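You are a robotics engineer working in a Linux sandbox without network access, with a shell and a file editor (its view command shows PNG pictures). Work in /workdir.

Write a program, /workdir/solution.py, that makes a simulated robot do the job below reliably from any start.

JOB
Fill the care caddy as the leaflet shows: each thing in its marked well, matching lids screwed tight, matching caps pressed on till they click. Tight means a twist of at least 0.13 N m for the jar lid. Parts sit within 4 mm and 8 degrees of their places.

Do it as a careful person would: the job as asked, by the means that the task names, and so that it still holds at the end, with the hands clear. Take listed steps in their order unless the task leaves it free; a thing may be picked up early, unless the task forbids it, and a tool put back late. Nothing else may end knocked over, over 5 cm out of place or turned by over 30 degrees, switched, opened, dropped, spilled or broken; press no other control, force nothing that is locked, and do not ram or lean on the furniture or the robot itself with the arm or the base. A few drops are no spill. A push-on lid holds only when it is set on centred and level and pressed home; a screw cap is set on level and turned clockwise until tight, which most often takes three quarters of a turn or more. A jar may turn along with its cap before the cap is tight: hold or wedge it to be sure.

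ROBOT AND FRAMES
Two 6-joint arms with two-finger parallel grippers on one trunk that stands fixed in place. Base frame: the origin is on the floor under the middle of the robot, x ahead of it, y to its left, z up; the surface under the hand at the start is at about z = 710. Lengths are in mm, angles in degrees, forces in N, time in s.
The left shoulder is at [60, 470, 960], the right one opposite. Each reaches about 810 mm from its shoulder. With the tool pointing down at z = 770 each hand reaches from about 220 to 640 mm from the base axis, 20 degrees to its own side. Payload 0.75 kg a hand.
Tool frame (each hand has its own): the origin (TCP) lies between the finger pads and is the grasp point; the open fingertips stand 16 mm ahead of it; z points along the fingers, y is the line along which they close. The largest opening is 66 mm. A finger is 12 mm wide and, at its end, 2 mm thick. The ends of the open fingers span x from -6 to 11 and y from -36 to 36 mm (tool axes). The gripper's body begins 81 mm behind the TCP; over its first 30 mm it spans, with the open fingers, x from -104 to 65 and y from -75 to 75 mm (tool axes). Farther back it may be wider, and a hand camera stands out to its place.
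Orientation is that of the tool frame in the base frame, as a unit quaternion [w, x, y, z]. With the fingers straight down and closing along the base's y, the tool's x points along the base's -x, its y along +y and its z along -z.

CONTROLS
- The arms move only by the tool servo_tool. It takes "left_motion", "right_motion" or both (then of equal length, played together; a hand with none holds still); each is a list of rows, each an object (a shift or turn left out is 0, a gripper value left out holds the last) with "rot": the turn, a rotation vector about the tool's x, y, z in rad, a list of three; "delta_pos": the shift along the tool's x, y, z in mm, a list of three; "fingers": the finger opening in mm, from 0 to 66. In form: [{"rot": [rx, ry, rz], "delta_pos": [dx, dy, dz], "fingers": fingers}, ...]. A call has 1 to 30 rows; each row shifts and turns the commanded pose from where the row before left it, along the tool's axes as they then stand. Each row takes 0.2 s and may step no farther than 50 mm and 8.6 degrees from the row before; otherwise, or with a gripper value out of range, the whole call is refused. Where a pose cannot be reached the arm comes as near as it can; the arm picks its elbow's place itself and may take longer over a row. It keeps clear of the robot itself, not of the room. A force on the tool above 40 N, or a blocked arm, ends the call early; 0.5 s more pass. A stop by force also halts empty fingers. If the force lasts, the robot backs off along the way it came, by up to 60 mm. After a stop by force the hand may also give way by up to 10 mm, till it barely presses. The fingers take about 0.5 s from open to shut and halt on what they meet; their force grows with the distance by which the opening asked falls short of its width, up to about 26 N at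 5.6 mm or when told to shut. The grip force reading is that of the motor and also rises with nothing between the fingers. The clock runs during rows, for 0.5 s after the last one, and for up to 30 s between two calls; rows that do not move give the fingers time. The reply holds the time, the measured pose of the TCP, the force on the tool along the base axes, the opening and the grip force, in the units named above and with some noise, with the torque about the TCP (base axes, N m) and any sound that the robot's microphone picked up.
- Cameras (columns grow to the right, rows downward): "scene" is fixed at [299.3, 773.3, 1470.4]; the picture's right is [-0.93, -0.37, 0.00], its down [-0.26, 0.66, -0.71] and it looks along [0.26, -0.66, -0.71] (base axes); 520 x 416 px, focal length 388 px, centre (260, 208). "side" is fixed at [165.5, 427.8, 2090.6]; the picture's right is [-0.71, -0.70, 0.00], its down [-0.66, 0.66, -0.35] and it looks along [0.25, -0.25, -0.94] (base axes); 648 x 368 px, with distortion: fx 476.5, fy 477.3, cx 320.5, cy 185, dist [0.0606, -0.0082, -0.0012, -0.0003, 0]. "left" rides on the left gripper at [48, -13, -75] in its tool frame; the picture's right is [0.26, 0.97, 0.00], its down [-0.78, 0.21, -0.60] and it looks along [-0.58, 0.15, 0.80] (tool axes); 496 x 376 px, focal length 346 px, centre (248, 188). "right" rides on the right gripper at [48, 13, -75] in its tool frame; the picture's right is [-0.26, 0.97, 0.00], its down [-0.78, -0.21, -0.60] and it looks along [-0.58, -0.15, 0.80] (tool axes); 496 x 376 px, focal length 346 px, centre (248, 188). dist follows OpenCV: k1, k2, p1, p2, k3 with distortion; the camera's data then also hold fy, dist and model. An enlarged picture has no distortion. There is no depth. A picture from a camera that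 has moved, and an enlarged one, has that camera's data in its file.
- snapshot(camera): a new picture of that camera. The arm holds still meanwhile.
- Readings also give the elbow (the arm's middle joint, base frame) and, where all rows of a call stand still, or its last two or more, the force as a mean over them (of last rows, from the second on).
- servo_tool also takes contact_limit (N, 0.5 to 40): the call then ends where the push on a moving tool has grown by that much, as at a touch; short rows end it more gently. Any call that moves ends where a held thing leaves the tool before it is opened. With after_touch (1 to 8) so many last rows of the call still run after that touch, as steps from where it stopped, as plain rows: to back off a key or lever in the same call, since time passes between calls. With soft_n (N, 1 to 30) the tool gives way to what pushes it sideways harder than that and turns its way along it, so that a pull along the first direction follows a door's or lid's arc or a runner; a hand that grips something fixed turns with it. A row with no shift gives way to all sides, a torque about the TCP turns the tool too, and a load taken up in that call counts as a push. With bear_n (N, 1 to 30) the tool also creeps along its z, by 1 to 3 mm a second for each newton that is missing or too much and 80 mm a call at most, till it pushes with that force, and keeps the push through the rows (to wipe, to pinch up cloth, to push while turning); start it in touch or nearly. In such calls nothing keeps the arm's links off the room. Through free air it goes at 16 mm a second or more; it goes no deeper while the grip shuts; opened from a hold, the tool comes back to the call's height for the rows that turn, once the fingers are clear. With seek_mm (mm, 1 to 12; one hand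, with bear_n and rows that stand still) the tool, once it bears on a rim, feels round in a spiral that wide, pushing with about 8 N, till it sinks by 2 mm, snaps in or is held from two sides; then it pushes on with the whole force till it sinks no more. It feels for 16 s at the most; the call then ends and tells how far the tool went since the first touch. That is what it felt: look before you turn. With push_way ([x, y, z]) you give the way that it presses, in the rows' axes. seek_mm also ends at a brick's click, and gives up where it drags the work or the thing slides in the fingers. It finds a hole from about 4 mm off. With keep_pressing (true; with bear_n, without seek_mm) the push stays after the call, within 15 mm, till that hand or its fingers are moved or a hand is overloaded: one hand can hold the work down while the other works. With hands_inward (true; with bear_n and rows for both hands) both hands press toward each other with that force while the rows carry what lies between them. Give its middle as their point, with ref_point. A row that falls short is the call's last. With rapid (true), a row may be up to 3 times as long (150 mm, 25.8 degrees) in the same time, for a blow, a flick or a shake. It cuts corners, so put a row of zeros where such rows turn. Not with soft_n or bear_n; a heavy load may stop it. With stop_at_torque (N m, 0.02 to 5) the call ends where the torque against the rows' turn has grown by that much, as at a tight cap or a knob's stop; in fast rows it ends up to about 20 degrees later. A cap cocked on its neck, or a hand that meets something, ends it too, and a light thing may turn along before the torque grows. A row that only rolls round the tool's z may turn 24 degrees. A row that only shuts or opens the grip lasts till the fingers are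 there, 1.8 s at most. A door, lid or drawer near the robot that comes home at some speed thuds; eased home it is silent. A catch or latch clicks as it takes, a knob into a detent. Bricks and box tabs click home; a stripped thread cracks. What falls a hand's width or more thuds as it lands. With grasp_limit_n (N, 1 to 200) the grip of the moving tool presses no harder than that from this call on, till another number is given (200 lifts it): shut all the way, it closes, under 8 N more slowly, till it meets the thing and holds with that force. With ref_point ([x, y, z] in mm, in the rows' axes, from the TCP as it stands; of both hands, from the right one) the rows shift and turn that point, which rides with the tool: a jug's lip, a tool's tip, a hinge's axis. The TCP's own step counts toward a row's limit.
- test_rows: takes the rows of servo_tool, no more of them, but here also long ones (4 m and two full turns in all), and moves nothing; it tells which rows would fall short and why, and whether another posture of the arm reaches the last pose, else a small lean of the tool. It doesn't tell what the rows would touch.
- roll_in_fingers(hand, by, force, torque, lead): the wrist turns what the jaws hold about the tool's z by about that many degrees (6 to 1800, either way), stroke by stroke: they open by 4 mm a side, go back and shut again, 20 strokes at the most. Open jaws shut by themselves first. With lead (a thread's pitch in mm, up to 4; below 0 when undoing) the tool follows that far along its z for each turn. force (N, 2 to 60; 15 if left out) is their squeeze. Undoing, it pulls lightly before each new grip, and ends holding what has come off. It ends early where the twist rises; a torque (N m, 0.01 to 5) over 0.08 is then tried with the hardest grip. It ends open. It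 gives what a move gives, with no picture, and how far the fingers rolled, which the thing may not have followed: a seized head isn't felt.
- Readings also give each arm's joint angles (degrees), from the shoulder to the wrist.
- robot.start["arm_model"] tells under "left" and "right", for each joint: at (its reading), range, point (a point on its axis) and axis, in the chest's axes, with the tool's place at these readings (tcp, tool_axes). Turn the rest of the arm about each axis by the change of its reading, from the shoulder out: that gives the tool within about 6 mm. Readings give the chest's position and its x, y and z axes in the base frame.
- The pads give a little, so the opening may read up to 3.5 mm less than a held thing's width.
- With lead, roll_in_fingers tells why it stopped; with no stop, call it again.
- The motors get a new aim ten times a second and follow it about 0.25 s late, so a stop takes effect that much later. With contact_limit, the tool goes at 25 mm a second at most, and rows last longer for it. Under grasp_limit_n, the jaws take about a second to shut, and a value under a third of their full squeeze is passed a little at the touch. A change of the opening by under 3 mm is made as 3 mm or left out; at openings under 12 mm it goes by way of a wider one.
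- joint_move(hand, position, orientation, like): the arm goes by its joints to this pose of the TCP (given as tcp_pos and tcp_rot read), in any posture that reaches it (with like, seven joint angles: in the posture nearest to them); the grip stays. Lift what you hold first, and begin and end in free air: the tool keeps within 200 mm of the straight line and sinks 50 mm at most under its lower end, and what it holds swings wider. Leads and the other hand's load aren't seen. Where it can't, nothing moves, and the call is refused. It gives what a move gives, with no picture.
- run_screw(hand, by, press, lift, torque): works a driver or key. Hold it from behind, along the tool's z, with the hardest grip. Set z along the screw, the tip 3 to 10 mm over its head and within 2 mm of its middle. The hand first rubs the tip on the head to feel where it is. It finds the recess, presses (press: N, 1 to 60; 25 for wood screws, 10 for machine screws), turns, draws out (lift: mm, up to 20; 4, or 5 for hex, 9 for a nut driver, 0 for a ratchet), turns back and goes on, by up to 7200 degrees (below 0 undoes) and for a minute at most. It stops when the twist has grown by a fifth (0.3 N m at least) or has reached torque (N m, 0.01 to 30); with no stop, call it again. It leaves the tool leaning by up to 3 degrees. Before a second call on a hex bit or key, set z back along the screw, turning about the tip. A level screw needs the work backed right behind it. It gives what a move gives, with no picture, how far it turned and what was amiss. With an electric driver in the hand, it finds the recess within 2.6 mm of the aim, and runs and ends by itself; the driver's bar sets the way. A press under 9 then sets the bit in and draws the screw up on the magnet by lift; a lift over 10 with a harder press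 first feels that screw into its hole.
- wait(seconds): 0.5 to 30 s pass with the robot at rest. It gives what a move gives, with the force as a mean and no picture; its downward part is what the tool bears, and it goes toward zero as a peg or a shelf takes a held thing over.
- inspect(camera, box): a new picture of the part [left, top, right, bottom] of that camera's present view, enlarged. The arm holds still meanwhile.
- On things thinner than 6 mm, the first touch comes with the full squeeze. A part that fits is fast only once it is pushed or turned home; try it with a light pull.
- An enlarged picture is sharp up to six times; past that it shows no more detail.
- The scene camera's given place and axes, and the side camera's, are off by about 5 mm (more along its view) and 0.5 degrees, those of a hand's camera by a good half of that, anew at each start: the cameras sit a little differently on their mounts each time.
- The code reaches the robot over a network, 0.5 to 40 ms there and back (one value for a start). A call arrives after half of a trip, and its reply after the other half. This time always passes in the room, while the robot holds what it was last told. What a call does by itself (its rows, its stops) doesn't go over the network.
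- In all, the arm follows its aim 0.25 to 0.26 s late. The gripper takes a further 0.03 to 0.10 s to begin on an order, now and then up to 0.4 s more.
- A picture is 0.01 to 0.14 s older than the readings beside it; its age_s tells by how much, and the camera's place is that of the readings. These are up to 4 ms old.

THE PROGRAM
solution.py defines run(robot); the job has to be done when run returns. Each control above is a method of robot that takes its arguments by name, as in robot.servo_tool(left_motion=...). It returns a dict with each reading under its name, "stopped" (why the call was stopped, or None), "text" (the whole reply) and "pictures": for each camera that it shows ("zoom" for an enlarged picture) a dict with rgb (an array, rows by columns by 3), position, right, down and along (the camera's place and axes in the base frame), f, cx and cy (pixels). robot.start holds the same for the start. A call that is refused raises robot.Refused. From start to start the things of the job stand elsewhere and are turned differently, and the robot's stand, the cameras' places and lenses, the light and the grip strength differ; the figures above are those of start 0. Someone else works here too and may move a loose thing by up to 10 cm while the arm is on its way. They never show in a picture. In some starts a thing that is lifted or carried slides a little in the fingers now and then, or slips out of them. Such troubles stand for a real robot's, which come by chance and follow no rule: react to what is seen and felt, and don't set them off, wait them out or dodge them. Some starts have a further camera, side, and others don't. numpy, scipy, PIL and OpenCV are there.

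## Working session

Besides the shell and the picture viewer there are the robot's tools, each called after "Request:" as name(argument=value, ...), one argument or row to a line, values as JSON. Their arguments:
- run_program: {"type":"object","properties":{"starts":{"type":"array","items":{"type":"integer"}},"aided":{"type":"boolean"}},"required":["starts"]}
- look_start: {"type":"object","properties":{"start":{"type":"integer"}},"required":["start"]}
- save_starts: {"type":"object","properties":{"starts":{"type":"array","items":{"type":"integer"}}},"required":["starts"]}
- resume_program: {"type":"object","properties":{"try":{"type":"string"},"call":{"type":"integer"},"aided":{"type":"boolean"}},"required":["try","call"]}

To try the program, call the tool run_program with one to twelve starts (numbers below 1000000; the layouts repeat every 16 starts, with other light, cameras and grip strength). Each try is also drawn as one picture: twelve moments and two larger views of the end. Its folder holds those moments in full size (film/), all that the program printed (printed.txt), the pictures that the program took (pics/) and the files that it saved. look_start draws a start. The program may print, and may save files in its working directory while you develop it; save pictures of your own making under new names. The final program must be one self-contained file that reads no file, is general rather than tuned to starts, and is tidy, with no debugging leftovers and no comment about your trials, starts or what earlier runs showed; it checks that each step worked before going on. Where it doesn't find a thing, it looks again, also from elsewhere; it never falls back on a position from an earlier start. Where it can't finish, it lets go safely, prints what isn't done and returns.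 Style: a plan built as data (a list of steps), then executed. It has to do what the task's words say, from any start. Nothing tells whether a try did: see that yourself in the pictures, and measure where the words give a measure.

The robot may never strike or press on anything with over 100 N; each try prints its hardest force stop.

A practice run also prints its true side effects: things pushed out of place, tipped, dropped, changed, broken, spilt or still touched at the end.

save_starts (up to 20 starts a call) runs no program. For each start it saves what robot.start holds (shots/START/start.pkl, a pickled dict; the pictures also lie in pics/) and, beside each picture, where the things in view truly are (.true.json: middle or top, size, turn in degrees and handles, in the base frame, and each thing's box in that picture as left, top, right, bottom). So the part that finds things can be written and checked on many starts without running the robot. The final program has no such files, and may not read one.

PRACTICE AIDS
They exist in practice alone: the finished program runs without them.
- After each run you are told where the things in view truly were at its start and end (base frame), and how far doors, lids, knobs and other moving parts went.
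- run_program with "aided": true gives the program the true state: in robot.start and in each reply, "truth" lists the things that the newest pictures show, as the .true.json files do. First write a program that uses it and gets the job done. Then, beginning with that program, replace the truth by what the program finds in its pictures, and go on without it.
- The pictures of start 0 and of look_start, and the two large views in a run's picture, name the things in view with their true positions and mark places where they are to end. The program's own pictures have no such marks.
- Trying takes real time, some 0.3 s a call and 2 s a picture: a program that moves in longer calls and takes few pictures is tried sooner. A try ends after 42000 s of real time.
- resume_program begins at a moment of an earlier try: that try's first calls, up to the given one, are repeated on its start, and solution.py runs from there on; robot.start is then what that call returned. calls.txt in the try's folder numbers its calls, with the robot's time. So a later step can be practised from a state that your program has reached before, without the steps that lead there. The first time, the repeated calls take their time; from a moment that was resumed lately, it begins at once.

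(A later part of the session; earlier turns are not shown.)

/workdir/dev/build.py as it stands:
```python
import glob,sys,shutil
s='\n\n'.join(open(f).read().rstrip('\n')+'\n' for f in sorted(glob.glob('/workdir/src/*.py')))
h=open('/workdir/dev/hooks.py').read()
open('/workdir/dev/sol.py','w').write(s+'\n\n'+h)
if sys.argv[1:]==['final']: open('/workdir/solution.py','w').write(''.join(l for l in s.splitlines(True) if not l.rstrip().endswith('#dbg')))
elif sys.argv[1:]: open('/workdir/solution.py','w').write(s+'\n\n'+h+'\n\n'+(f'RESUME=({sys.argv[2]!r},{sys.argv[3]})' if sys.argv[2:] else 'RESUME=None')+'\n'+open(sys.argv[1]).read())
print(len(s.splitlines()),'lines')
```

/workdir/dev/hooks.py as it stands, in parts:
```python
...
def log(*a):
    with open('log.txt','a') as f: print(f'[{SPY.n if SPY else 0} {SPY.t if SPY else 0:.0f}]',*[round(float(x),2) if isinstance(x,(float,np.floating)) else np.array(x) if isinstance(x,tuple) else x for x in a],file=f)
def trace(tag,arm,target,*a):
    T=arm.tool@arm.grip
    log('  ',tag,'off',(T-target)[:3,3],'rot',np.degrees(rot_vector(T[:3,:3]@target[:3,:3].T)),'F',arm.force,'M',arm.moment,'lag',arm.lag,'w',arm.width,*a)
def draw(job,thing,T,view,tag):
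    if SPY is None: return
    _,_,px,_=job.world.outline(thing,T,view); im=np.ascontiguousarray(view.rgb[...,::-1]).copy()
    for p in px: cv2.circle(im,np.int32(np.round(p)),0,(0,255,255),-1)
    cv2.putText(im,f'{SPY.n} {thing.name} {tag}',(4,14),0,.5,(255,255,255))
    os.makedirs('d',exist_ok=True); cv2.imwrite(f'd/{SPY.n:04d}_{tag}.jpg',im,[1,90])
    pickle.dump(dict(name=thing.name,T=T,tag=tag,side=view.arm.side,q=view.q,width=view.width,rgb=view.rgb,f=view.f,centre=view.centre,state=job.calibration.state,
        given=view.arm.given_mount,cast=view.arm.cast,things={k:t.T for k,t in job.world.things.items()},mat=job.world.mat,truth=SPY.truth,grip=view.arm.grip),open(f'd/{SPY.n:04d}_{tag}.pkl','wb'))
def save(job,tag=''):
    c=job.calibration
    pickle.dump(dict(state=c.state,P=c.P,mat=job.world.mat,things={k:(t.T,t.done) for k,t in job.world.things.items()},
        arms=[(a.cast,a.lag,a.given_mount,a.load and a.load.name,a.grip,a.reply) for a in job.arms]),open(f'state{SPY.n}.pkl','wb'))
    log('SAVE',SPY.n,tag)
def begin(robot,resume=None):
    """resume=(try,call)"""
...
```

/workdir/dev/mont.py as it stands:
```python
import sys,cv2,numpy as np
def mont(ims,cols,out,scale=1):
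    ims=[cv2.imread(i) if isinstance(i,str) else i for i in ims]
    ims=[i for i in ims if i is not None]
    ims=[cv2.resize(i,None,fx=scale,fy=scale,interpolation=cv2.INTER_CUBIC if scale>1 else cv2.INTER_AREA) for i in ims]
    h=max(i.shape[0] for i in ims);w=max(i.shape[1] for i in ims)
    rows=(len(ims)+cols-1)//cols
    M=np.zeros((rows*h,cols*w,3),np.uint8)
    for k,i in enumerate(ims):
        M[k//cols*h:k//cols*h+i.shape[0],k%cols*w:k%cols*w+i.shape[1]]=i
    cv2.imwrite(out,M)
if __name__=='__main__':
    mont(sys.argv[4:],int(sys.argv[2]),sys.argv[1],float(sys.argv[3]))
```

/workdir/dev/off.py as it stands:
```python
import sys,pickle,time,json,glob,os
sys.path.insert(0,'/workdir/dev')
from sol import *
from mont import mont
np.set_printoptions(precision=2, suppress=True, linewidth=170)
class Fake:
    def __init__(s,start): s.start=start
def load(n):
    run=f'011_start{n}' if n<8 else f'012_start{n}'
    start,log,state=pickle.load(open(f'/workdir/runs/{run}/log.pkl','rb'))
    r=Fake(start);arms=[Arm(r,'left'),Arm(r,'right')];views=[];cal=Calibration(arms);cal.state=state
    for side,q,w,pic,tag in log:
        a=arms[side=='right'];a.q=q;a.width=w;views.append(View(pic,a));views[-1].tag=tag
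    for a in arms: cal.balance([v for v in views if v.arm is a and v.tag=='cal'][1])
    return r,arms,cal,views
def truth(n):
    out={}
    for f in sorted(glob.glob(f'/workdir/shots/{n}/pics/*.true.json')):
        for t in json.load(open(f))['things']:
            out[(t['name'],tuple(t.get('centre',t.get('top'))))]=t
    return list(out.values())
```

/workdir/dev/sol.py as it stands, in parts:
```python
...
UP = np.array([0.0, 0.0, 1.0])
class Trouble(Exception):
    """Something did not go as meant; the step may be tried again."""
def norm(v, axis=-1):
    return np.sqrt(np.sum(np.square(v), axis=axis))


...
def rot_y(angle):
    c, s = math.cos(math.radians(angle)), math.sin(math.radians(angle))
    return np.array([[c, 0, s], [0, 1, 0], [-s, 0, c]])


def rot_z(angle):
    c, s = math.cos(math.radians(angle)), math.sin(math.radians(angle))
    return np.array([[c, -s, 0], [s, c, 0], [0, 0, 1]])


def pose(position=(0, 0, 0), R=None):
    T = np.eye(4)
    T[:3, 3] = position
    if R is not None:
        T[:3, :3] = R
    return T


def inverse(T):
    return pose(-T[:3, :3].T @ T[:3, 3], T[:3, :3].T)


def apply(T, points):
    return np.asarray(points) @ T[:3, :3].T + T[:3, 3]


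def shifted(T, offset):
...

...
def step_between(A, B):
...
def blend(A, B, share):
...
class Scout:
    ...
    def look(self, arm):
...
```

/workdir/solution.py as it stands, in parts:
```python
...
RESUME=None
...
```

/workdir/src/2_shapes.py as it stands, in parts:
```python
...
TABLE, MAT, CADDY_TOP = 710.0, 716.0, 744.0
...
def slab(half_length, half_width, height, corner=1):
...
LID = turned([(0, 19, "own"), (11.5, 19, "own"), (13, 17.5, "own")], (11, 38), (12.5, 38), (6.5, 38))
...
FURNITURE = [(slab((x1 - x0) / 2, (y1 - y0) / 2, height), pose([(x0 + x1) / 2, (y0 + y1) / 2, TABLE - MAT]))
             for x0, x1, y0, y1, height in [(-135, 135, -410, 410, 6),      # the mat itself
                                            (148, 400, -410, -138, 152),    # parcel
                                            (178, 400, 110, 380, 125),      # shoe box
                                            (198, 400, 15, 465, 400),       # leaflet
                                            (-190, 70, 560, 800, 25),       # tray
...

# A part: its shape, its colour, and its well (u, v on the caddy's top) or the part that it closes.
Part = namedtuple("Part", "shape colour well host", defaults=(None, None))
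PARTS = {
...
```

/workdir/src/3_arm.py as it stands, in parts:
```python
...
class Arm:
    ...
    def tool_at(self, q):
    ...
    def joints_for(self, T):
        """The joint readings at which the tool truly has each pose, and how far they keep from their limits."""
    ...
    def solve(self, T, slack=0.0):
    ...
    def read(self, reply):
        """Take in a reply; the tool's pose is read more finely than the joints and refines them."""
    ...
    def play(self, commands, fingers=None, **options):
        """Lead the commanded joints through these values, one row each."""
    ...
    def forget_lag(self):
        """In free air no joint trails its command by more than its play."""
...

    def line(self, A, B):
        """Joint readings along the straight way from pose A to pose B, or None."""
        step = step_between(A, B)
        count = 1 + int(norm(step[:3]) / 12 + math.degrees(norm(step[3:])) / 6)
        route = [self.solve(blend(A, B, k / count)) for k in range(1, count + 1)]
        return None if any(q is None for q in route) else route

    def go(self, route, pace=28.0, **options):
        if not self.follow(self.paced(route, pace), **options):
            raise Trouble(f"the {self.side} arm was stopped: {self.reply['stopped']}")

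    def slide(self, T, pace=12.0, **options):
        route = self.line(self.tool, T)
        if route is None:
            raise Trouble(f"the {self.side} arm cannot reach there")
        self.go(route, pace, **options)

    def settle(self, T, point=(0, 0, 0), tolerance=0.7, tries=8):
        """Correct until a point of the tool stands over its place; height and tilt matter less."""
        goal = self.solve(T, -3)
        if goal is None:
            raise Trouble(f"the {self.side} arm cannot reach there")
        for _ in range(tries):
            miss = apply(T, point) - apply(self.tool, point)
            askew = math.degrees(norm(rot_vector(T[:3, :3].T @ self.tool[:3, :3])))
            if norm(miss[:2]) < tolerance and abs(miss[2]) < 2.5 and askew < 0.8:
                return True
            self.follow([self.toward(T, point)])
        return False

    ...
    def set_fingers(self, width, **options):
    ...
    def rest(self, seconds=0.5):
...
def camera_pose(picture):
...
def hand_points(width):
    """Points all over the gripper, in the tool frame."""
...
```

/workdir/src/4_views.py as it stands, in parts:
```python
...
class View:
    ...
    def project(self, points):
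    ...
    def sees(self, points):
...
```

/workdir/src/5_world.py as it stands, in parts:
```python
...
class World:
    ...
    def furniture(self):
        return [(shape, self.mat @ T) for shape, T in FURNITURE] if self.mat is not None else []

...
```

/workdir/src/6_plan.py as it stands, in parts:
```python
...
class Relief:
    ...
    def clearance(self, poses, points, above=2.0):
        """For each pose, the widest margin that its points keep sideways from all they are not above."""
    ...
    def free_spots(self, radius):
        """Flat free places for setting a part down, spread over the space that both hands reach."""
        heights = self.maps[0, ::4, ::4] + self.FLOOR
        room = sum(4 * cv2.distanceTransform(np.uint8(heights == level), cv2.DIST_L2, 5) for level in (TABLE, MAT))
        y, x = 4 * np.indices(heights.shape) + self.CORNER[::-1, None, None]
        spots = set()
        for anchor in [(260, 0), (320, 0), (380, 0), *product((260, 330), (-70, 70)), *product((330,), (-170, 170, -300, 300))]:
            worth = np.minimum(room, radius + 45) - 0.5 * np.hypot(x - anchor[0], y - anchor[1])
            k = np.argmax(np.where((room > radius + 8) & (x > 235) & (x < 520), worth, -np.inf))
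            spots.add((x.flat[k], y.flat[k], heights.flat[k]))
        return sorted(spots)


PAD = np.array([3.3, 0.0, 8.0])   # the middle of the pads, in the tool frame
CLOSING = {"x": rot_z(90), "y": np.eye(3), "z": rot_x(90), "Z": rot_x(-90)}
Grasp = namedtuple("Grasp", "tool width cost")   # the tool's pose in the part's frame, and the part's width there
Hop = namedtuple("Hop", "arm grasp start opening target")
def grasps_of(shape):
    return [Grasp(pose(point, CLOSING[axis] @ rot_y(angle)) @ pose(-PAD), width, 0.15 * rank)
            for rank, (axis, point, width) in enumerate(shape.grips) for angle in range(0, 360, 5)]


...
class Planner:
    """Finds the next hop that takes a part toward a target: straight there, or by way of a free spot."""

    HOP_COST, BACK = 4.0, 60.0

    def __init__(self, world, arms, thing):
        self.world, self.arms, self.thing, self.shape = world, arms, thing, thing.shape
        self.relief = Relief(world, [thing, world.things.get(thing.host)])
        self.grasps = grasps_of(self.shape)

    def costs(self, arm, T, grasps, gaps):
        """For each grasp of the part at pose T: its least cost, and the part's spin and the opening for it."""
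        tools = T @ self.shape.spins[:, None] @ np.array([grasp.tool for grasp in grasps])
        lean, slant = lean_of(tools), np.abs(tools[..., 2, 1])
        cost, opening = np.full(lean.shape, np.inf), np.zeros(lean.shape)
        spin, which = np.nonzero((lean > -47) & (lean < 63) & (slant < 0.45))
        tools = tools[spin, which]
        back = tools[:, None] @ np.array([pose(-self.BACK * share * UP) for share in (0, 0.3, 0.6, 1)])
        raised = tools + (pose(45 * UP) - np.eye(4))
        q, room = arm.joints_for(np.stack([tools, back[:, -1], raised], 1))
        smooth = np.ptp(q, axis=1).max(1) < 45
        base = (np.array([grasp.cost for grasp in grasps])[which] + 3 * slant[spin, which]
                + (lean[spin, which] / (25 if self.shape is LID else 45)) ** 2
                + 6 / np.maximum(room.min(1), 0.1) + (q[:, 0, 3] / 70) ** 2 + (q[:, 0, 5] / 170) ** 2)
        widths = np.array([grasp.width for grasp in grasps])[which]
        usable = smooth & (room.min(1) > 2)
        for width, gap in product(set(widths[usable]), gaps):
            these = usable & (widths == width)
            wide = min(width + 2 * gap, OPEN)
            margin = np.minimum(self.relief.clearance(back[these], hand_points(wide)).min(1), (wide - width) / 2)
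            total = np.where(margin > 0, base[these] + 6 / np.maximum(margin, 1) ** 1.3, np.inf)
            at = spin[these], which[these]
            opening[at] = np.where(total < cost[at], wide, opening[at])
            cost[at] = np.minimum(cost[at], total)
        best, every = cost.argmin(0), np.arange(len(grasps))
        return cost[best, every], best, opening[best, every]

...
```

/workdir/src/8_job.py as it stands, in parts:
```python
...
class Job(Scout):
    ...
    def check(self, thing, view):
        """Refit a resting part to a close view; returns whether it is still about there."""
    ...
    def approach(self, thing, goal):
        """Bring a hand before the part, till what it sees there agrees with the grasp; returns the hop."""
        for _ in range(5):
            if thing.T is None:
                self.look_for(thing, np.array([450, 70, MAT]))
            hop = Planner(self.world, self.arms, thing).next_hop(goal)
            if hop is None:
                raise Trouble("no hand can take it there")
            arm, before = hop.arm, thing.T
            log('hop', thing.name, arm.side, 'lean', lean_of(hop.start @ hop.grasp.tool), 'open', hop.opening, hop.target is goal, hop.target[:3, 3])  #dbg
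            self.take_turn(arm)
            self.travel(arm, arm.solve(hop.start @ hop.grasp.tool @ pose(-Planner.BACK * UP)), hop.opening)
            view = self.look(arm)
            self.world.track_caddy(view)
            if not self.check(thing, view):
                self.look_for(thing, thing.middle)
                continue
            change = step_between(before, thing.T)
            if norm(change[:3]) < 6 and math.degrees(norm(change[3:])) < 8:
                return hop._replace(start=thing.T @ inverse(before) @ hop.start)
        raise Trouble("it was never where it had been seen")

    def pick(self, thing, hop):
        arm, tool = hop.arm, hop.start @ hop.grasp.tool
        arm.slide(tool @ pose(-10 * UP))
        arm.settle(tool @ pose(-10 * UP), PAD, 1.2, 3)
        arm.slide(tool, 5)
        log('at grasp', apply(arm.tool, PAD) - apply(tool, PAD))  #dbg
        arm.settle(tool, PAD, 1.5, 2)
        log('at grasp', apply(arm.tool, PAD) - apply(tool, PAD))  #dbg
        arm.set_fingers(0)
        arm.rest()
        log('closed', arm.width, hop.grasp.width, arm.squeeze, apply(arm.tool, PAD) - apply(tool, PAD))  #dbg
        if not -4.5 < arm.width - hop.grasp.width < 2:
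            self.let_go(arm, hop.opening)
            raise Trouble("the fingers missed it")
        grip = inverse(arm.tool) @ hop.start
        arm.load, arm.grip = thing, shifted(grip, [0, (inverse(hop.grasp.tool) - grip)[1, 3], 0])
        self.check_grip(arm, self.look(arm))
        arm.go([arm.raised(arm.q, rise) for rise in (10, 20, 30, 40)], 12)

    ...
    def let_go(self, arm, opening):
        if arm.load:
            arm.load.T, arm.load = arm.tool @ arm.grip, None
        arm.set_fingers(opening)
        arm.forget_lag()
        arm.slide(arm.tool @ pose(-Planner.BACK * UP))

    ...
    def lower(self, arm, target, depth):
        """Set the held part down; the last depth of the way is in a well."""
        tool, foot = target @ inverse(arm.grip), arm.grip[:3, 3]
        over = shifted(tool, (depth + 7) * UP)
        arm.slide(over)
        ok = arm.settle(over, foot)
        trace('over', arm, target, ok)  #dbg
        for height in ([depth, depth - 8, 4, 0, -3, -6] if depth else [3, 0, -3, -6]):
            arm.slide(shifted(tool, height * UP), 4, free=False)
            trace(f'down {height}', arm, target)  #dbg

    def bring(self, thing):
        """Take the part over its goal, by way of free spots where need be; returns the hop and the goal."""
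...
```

View /workdir/v/m.png

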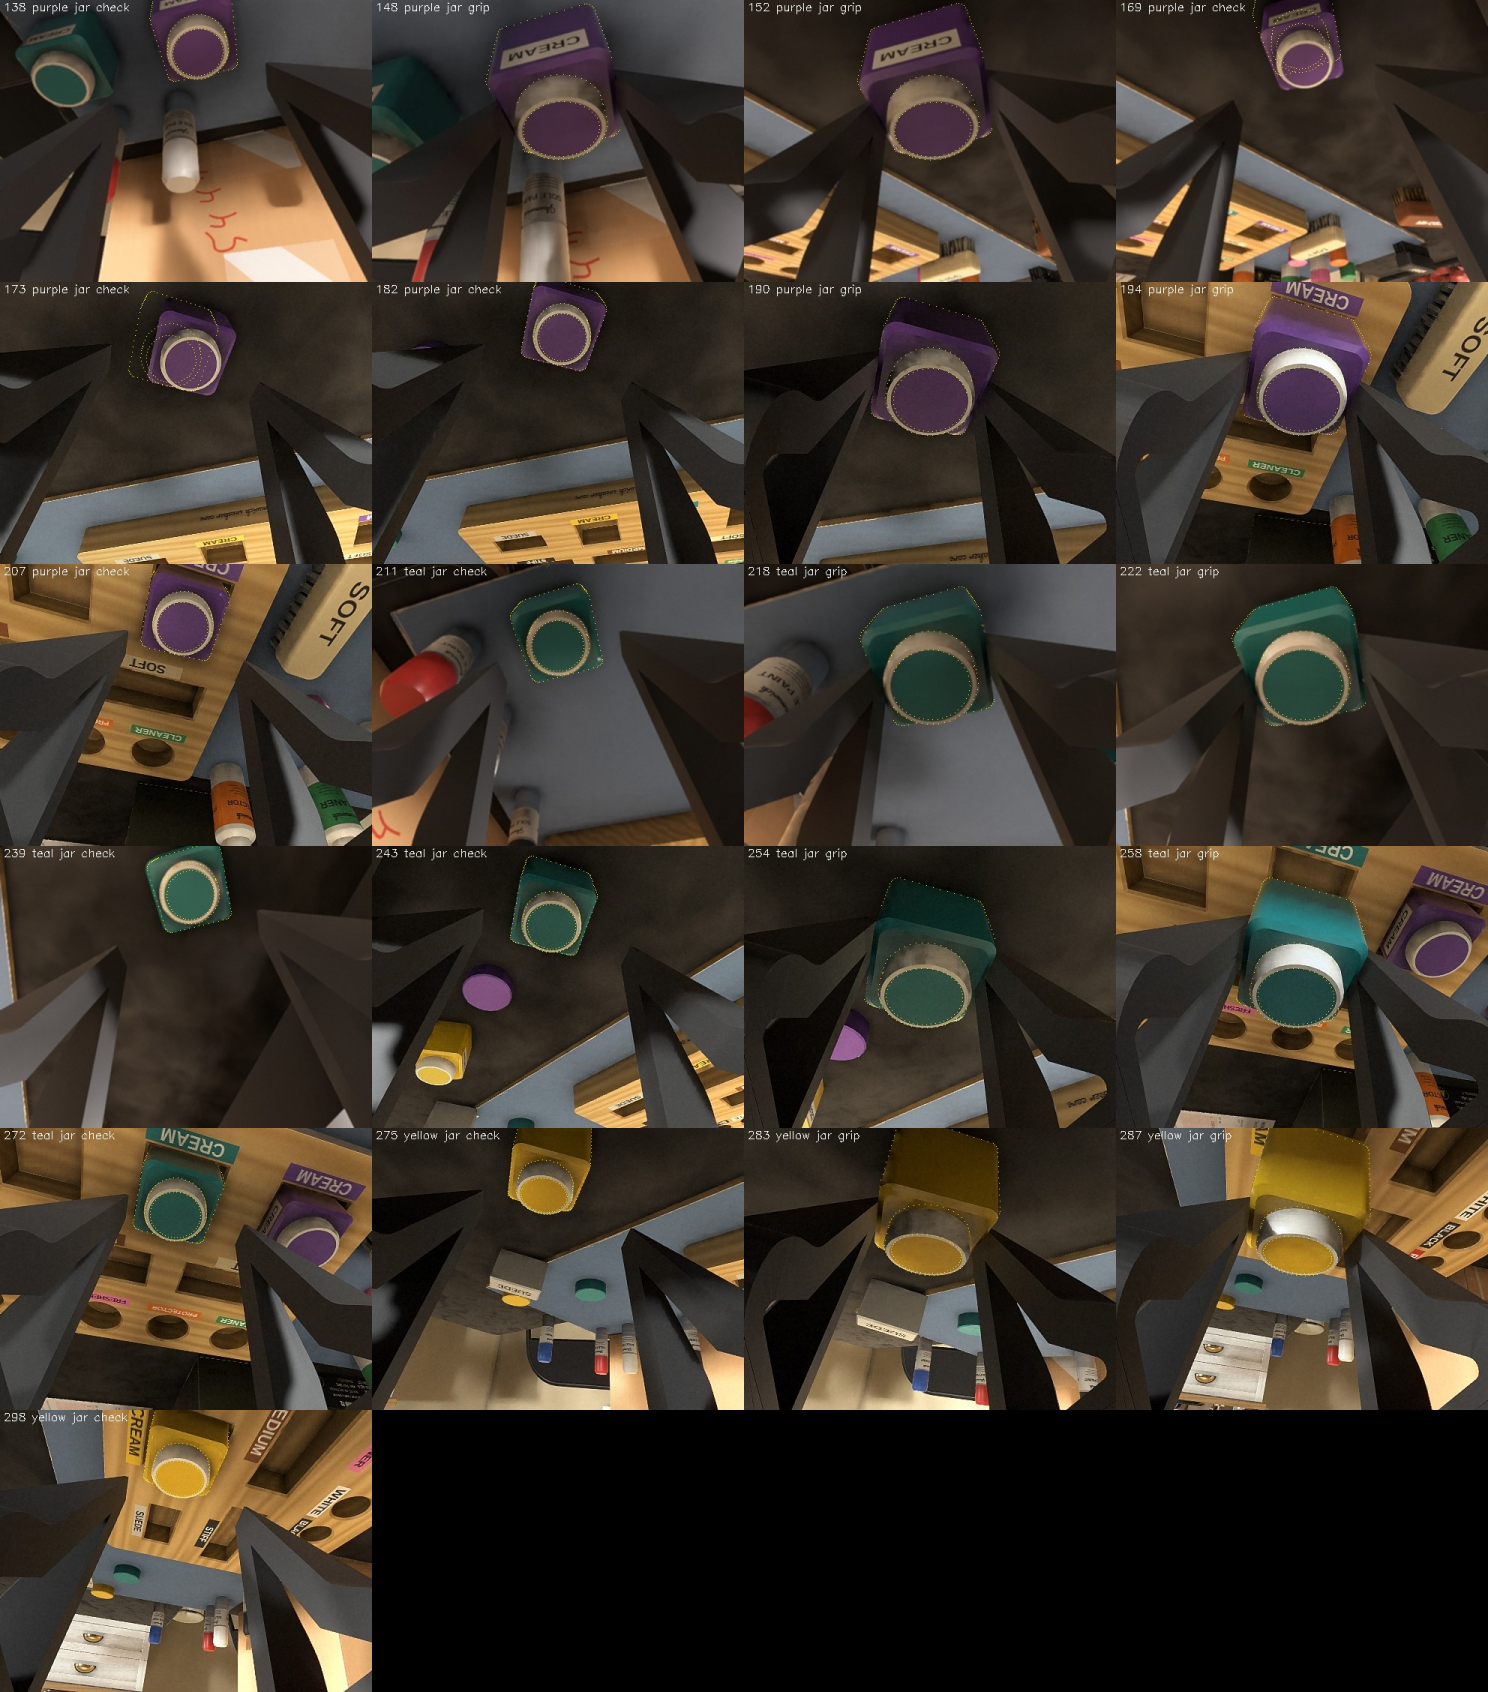

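```bash
cd /workdir && ls runs/013_start0/film | head -20; python3 -c "
import cv2
im=cv2.imread('start0/pics/000_side.png');print(im.shape)
a=cv2.imread('shots/0/pics/000_side.png');b=cv2.imread('shots/0/pics/000_scene.png')
import numpy as np
g=lambda i:(255*(i/255.)**.55).astype('uint8')
cv2.imwrite('v/m.png',np.vstack([cv2.resize(g(a),(1040,590)),cv2.resize(g(b),(1040,832))]))"
```

```text
00_0s.png
01_28s.png
02_46s.png
03_72s.png
04_89s.png
05_114s.png
06_146s.png
07_184s.png
08_233s.png
09_294s.png
10_348s.png
11_423s.png
(368, 648, 3)
```

View /workdir/v/m.png

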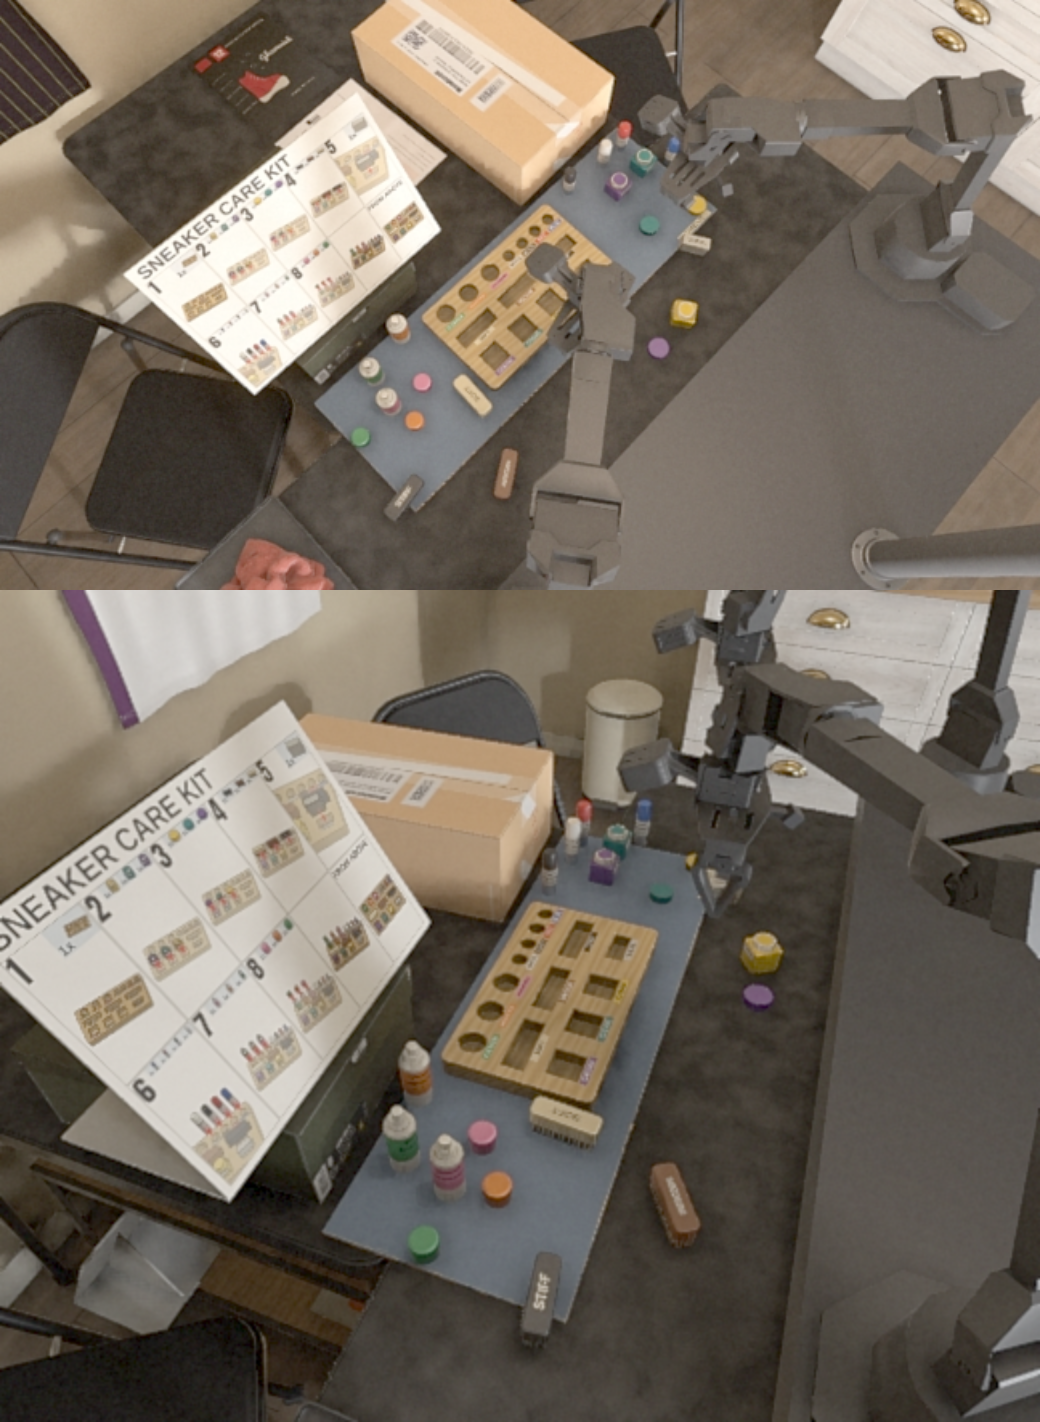

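```bash
cd /workdir && python3 - <<'E'
import pickle,numpy as np,cv2,sys
sys.path.insert(0,'dev')
from off import *
r,arms,cal,views=load(0)
vs=[v for v in views if v.sees(np.array([[170,v.eye[1],833.]])+[[0,d,0] for d in range(-300,300,20)]).sum()>3]
print(len(vs))
ims=[]
for v in vs[:8]:
    im=(255*(v.rgb[...,::-1]/255.)**.55).astype(np.uint8).copy()
    for x,z,c in ((170,833,(0,255,255)),(180,833,(0,0,255)),(160,833,(255,0,0)),(170,710,(0,255,0))):
        for p in v.project(np.array([[x,y,z] for y in range(-700,700,10)],float)): cv2.circle(im,np.int32(p),1,c,-1)
    ims.append(im)
p=r.start['pictures']['scene'];T=camera_pose(p);im=cv2.resize((255*(p['rgb'][...,::-1]/255.)**.55).astype(np.uint8),None,fx=1,fy=1)
for x,z,c in ((170,833,(0,255,255)),(180,833,(0,0,255)),(160,833,(255,0,0))):
    P=apply(inverse(T),np.array([[x,y,z] for y in range(-700,700,30)],float))
    for q in P[:,:2]/P[:,2:]*p['f']+[p['cx'],p['cy']]: cv2.circle(im,np.int32(q),0,c,-1)
ims.append(im)
mont(ims,3,'v/m.png',1)
E
```

```text
4
```

View /workdir/v/m.png

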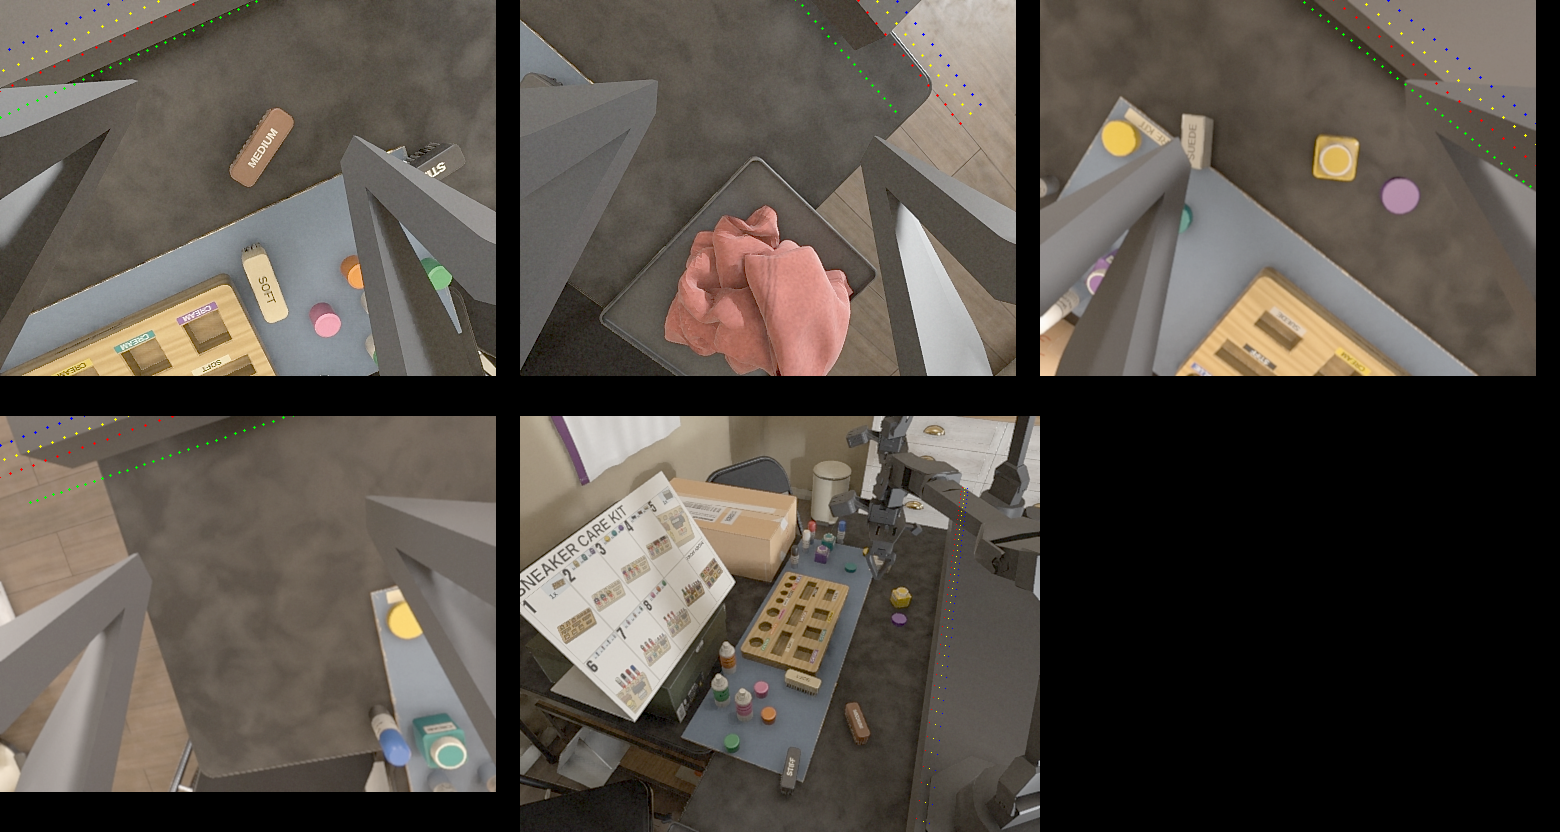

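```bash
cd /workdir
python3 - <<'E'
p='/workdir/src/2_shapes.py';s=open(p).read()
s=s.replace('''
# A part: its shape''','''PLATFORM = (slab(91, 640, 125), pose([91, 0, TABLE]))   # on which the arms stand

# A part: its shape''')
open(p,'w').write(s)
p='/workdir/src/5_world.py';s=open(p).read()
s=s.replace('''        return [(shape, self.mat @ T) for shape, T in FURNITURE] if self.mat is not None else []''','''        return [(shape, self.mat @ T) for shape, T in FURNITURE] + [PLATFORM]''')
open(p,'w').write(s)
p='/workdir/src/6_plan.py';s=open(p).read()
s=s.replace('''PAD = np.array([3.3, 0.0, 8.0])   # the middle of the pads, in the tool frame
''','''PAD = np.array([3.3, 0.0, 8.0])   # the middle of the pads, in the tool frame
BACK, LOOK = pose([0, 0, -60]), pose([18, 0, -60])   # from a grasp: clear of the part, and with the part in full view
''')
s=s.replace('''    return [Grasp(pose(point, CLOSING[axis] @ rot_y(angle)) @ pose(-PAD), width, 0.15 * rank)''','''    pad = PAD * [shape is not LID, 1, 1]   # a lid is turned about the wrist's own axis
    return [Grasp(pose(point, CLOSING[axis] @ rot_y(angle)) @ pose(-pad), width, 0.15 * rank)''')
s=s.replace("HOP_COST, BACK = 4.0, 60.0","HOP_COST = 4.0")
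s=s.replace("np.array([pose(-self.BACK * share * UP) for share in (0, 0.3, 0.6, 1)])","np.array([*(blend(np.eye(4), BACK, share) for share in (0, 0.3, 0.6, 1)), LOOK])")
s=s.replace("np.stack([tools, back[:, -1], raised], 1)","np.stack([tools, back[:, -2], back[:, -1], raised], 1)")
s=s.replace("(x > 235)","(x > 255)").replace("[(260, 0), (320, 0), (380, 0), *product((260, 330), (-70, 70))","[(280, 0), (330, 0), (380, 0), *product((280, 330), (-70, 70))")
s+='''
    def stroke(self, arm, grasp, T):
        """Tool poses for the longest clockwise stroke with which this grasp can turn a lid at pose T."""
        tools = np.array([T @ pose(R=rot_z(-angle)) @ grasp.tool for angle in range(0, 720, 5)])
        q, room = arm.joints_for(tools)
        good = (room > 8) & (self.relief.clearance(tools, hand_points(grasp.width + 10)) >= 4) & (np.abs(q[:, 3]) < 75)
        good[1:] &= np.abs(np.diff(q, axis=0)).max(1) < 15
        runs = np.split(np.arange(len(tools)), np.flatnonzero(~good))
        run = max(runs, key=len)[1:]
        spare = max(len(run) - 41, 0) // 2
        return tools[run[spare:len(run) - spare]]
'''
open(p,'w').write(s)
p='/workdir/src/8_job.py';s=open(p).read()
s=s.replace("@ pose(-Planner.BACK * UP)), hop.opening)","@ LOOK), hop.opening)")
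s=s.replace("        arm.slide(arm.tool @ pose(-Planner.BACK * UP))","        arm.slide_through([arm.tool @ BACK, arm.tool @ LOOK])")
s=s.replace("        arm.slide(tool @ pose(-10 * UP))\n","        arm.slide_through([tool @ BACK, tool @ pose(-10 * UP)])\n")
s=s.replace("arm.slide_through(","arm.slide(").replace("arm.slide(tool, 5)","arm.slide([tool], 5)").replace("arm.slide(over)","arm.slide([over])").replace("arm.slide(shifted(tool, height * UP), 4","arm.slide([shifted(tool, height * UP)], 4")
open(p,'w').write(s)
p='/workdir/src/3_arm.py';s=open(p).read()
a=s.index("    def line(self, A, B):");b=s.index("    def go(self")
s=s[:a]+'''    def line(self, poses):
        """Joint readings along the straight ways from here through the poses."""
        route = []
        for A, B in zip([self.tool, *poses], poses):
            step = step_between(A, B)
            count = 1 + int(norm(step[:3]) / 12 + math.degrees(norm(step[3:])) / 6)
            route += [self.solve(blend(A, B, k / count), -3) for k in range(1, count + 1)]
        if any(q is None for q in route):
            raise Trouble(f"the {self.side} arm cannot reach there")
        return route

'''+s[b:]
a=s.index("    def slide(self");b=s.index("    def settle(self")
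s=s[:a]+'''    def slide(self, poses, pace=12.0, **options):
        self.go(self.line(poses), pace, **options)

'''+s[b:]
s=s.replace('''        goal = self.solve(T, -3)
        if goal is None:
            raise Trouble(f"the {self.side} arm cannot reach there")
        for _ in range(tries):''','''        for _ in range(tries):''')
open(p,'w').write(s)
E
cat > dev/e4.py <<'E'
def run(robot):
    job=begin(robot,RESUME)
    lid=job.world.things['purple lid']
    hop,target=job.bring(lid);arm=hop.arm
    save(job,'over')
    tool,foot=target@inverse(arm.grip),arm.grip[:3,3]
    over=shifted(tool,16*UP);arm.slide([over]);arm.settle(over,foot);trace('over',arm,target)
    draw(job,lid,arm.tool@arm.grip,job.look(arm),'over')
    for h in (10,7,4,1,-2,-4):
        arm.slide([shifted(tool,h*UP)],4,free=False);trace(f'down {h}',arm,target)
    draw(job,lid,arm.tool@arm.grip,job.look(arm),'on')
    log(arm.reply['text'])
    pl=Planner(job.world,job.arms,lid)
    total=0
    # turn in place by small calls, keeping the command's offset
    axis=(arm.tool@arm.grip)[:3,3]
    for k in range(3):
        for i in range(12):
            C=arm.tool_at(arm.q+arm.lag)
            N=[pose(axis,rot_z(-a))@pose(-axis)@C for a in (5,10,15,20)]
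            qs=[arm.solve(T,3) for T in N]
            if any(q is None for q in qs): break
            ok=arm.play(qs);total+=20
            trace(f'turn {total}',arm,target,arm.q[5])
            if abs(arm.moment[2])>0.9 or not ok: break
        draw(job,lid,arm.tool@arm.grip,job.look(arm),'turned')
        if abs(arm.moment[2])>0.9 or not ok: break
        arm.set_fingers(48);arm.forget_lag();trace('open',arm,target)
        tools=pl.stroke(arm,hop.grasp._replace(tool=inverse(arm.grip)),shifted(target,((arm.tool@arm.grip)-target)[2,3]*UP*0+2*UP))
        log('stroke',len(tools))
        q=arm.solve(tools[0]);arm.go(np.linspace(arm.q,q,12)[1:]);arm.settle(tools[0],foot)
        arm.set_fingers(0);arm.rest();trace('shut',arm,target)
    job.let_go(arm,48)
    v=job.look(arm);job.check(lid,v)
E
python3 dev/build.py dev/e4.py 013_start0 298
```

```text
1527 lines
```

Request:
resume_program(
  try="013_start0",
  call=298,
  aided=true,
)

```text
start 0: the program ran to its end; ended at 563 s after 101 calls; force stops 0; side effects: none; picture: runs/014_start0/film.png
truly, at the start (base frame, mm): care caddy middle [514.0, 50.0, 730.0], turned -90.0 degrees; cleaner bottle middle [594.0, 350.0, 763.0], turned -90.0 degrees; protector bottle middle [620.0, 262.0, 763.0], turned -124.0 degrees; freshener bottle middle [532.0, 365.0, 763.0], turned -152.0 degrees; paint dauber middle [600.0, -275.0, 755.0], turned -90.0 degrees; paint dauber middle [607.0, -181.0, 755.0], turned -156.0 degrees; paint dauber middle [600.0, -330.0, 755.0], turned -90.0 degrees; paint dauber middle [509.0, -378.0, 749.0], turned -8.0 degrees; soft sneaker brush middle [437.0, 252.0, 736.0], turned -3.0 degrees; medium sneaker brush middle [298.0, 307.0, 730.0], turned 123.0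 degrees; stiff sneaker brush middle [393.0, 456.0, 736.0], turned -81.0 degrees; cream jar middle [538.0, -250.0, 738.0], turned -90.0 degrees; cream jar middle [538.0, -325.0, 738.0], turned -90.0 degrees; cream jar middle [270.0, -138.0, 732.0], turned -57.0 degrees; suede eraser middle [349.0, -260.0, 733.0], turned -147.0 degrees; spray cap middle [526.0, 441.0, 729.0], turned -143.0 degrees
truly, at the end (base frame, mm): care caddy middle [515.0, 49.0, 730.0], turned -90.0 degrees; cleaner bottle middle [594.0, 350.0, 763.0], turned -90.0 degrees; protector bottle middle [620.0, 262.0, 763.0], turned -124.0 degrees; freshener bottle middle [532.0, 365.0, 763.0], turned -152.0 degrees; paint dauber middle [600.0, -275.0, 755.0], turned -90.0 degrees; paint dauber middle [607.0, -181.0, 755.0], turned -156.0 degrees; paint dauber middle [600.0, -330.0, 755.0], turned -90.0 degrees; paint dauber middle [509.0, -378.0, 749.0], turned -8.0 degrees; soft sneaker brush middle [437.0, 252.0, 736.0], turned -3.0 degrees; medium sneaker brush middle [298.0, 307.0, 730.0], turned 123.0 degrees; stiff sneaker brush middle [393.0, 456.0, 736.0], turned -81.0 degrees; cream jar middle [463.0, 171.0, 746.0], turned 2.0 degrees; cream jar middle [463.0, 97.0, 746.0], turned 0.0 degrees; cream jar middle [463.0, 23.0, 746.0], turned -90.0 degrees; suede eraser middle [348.0, -260.0, 732.0], turned -147.0 degrees; spray cap middle [526.0, 441.0, 729.0], turned -143.0 degrees
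```

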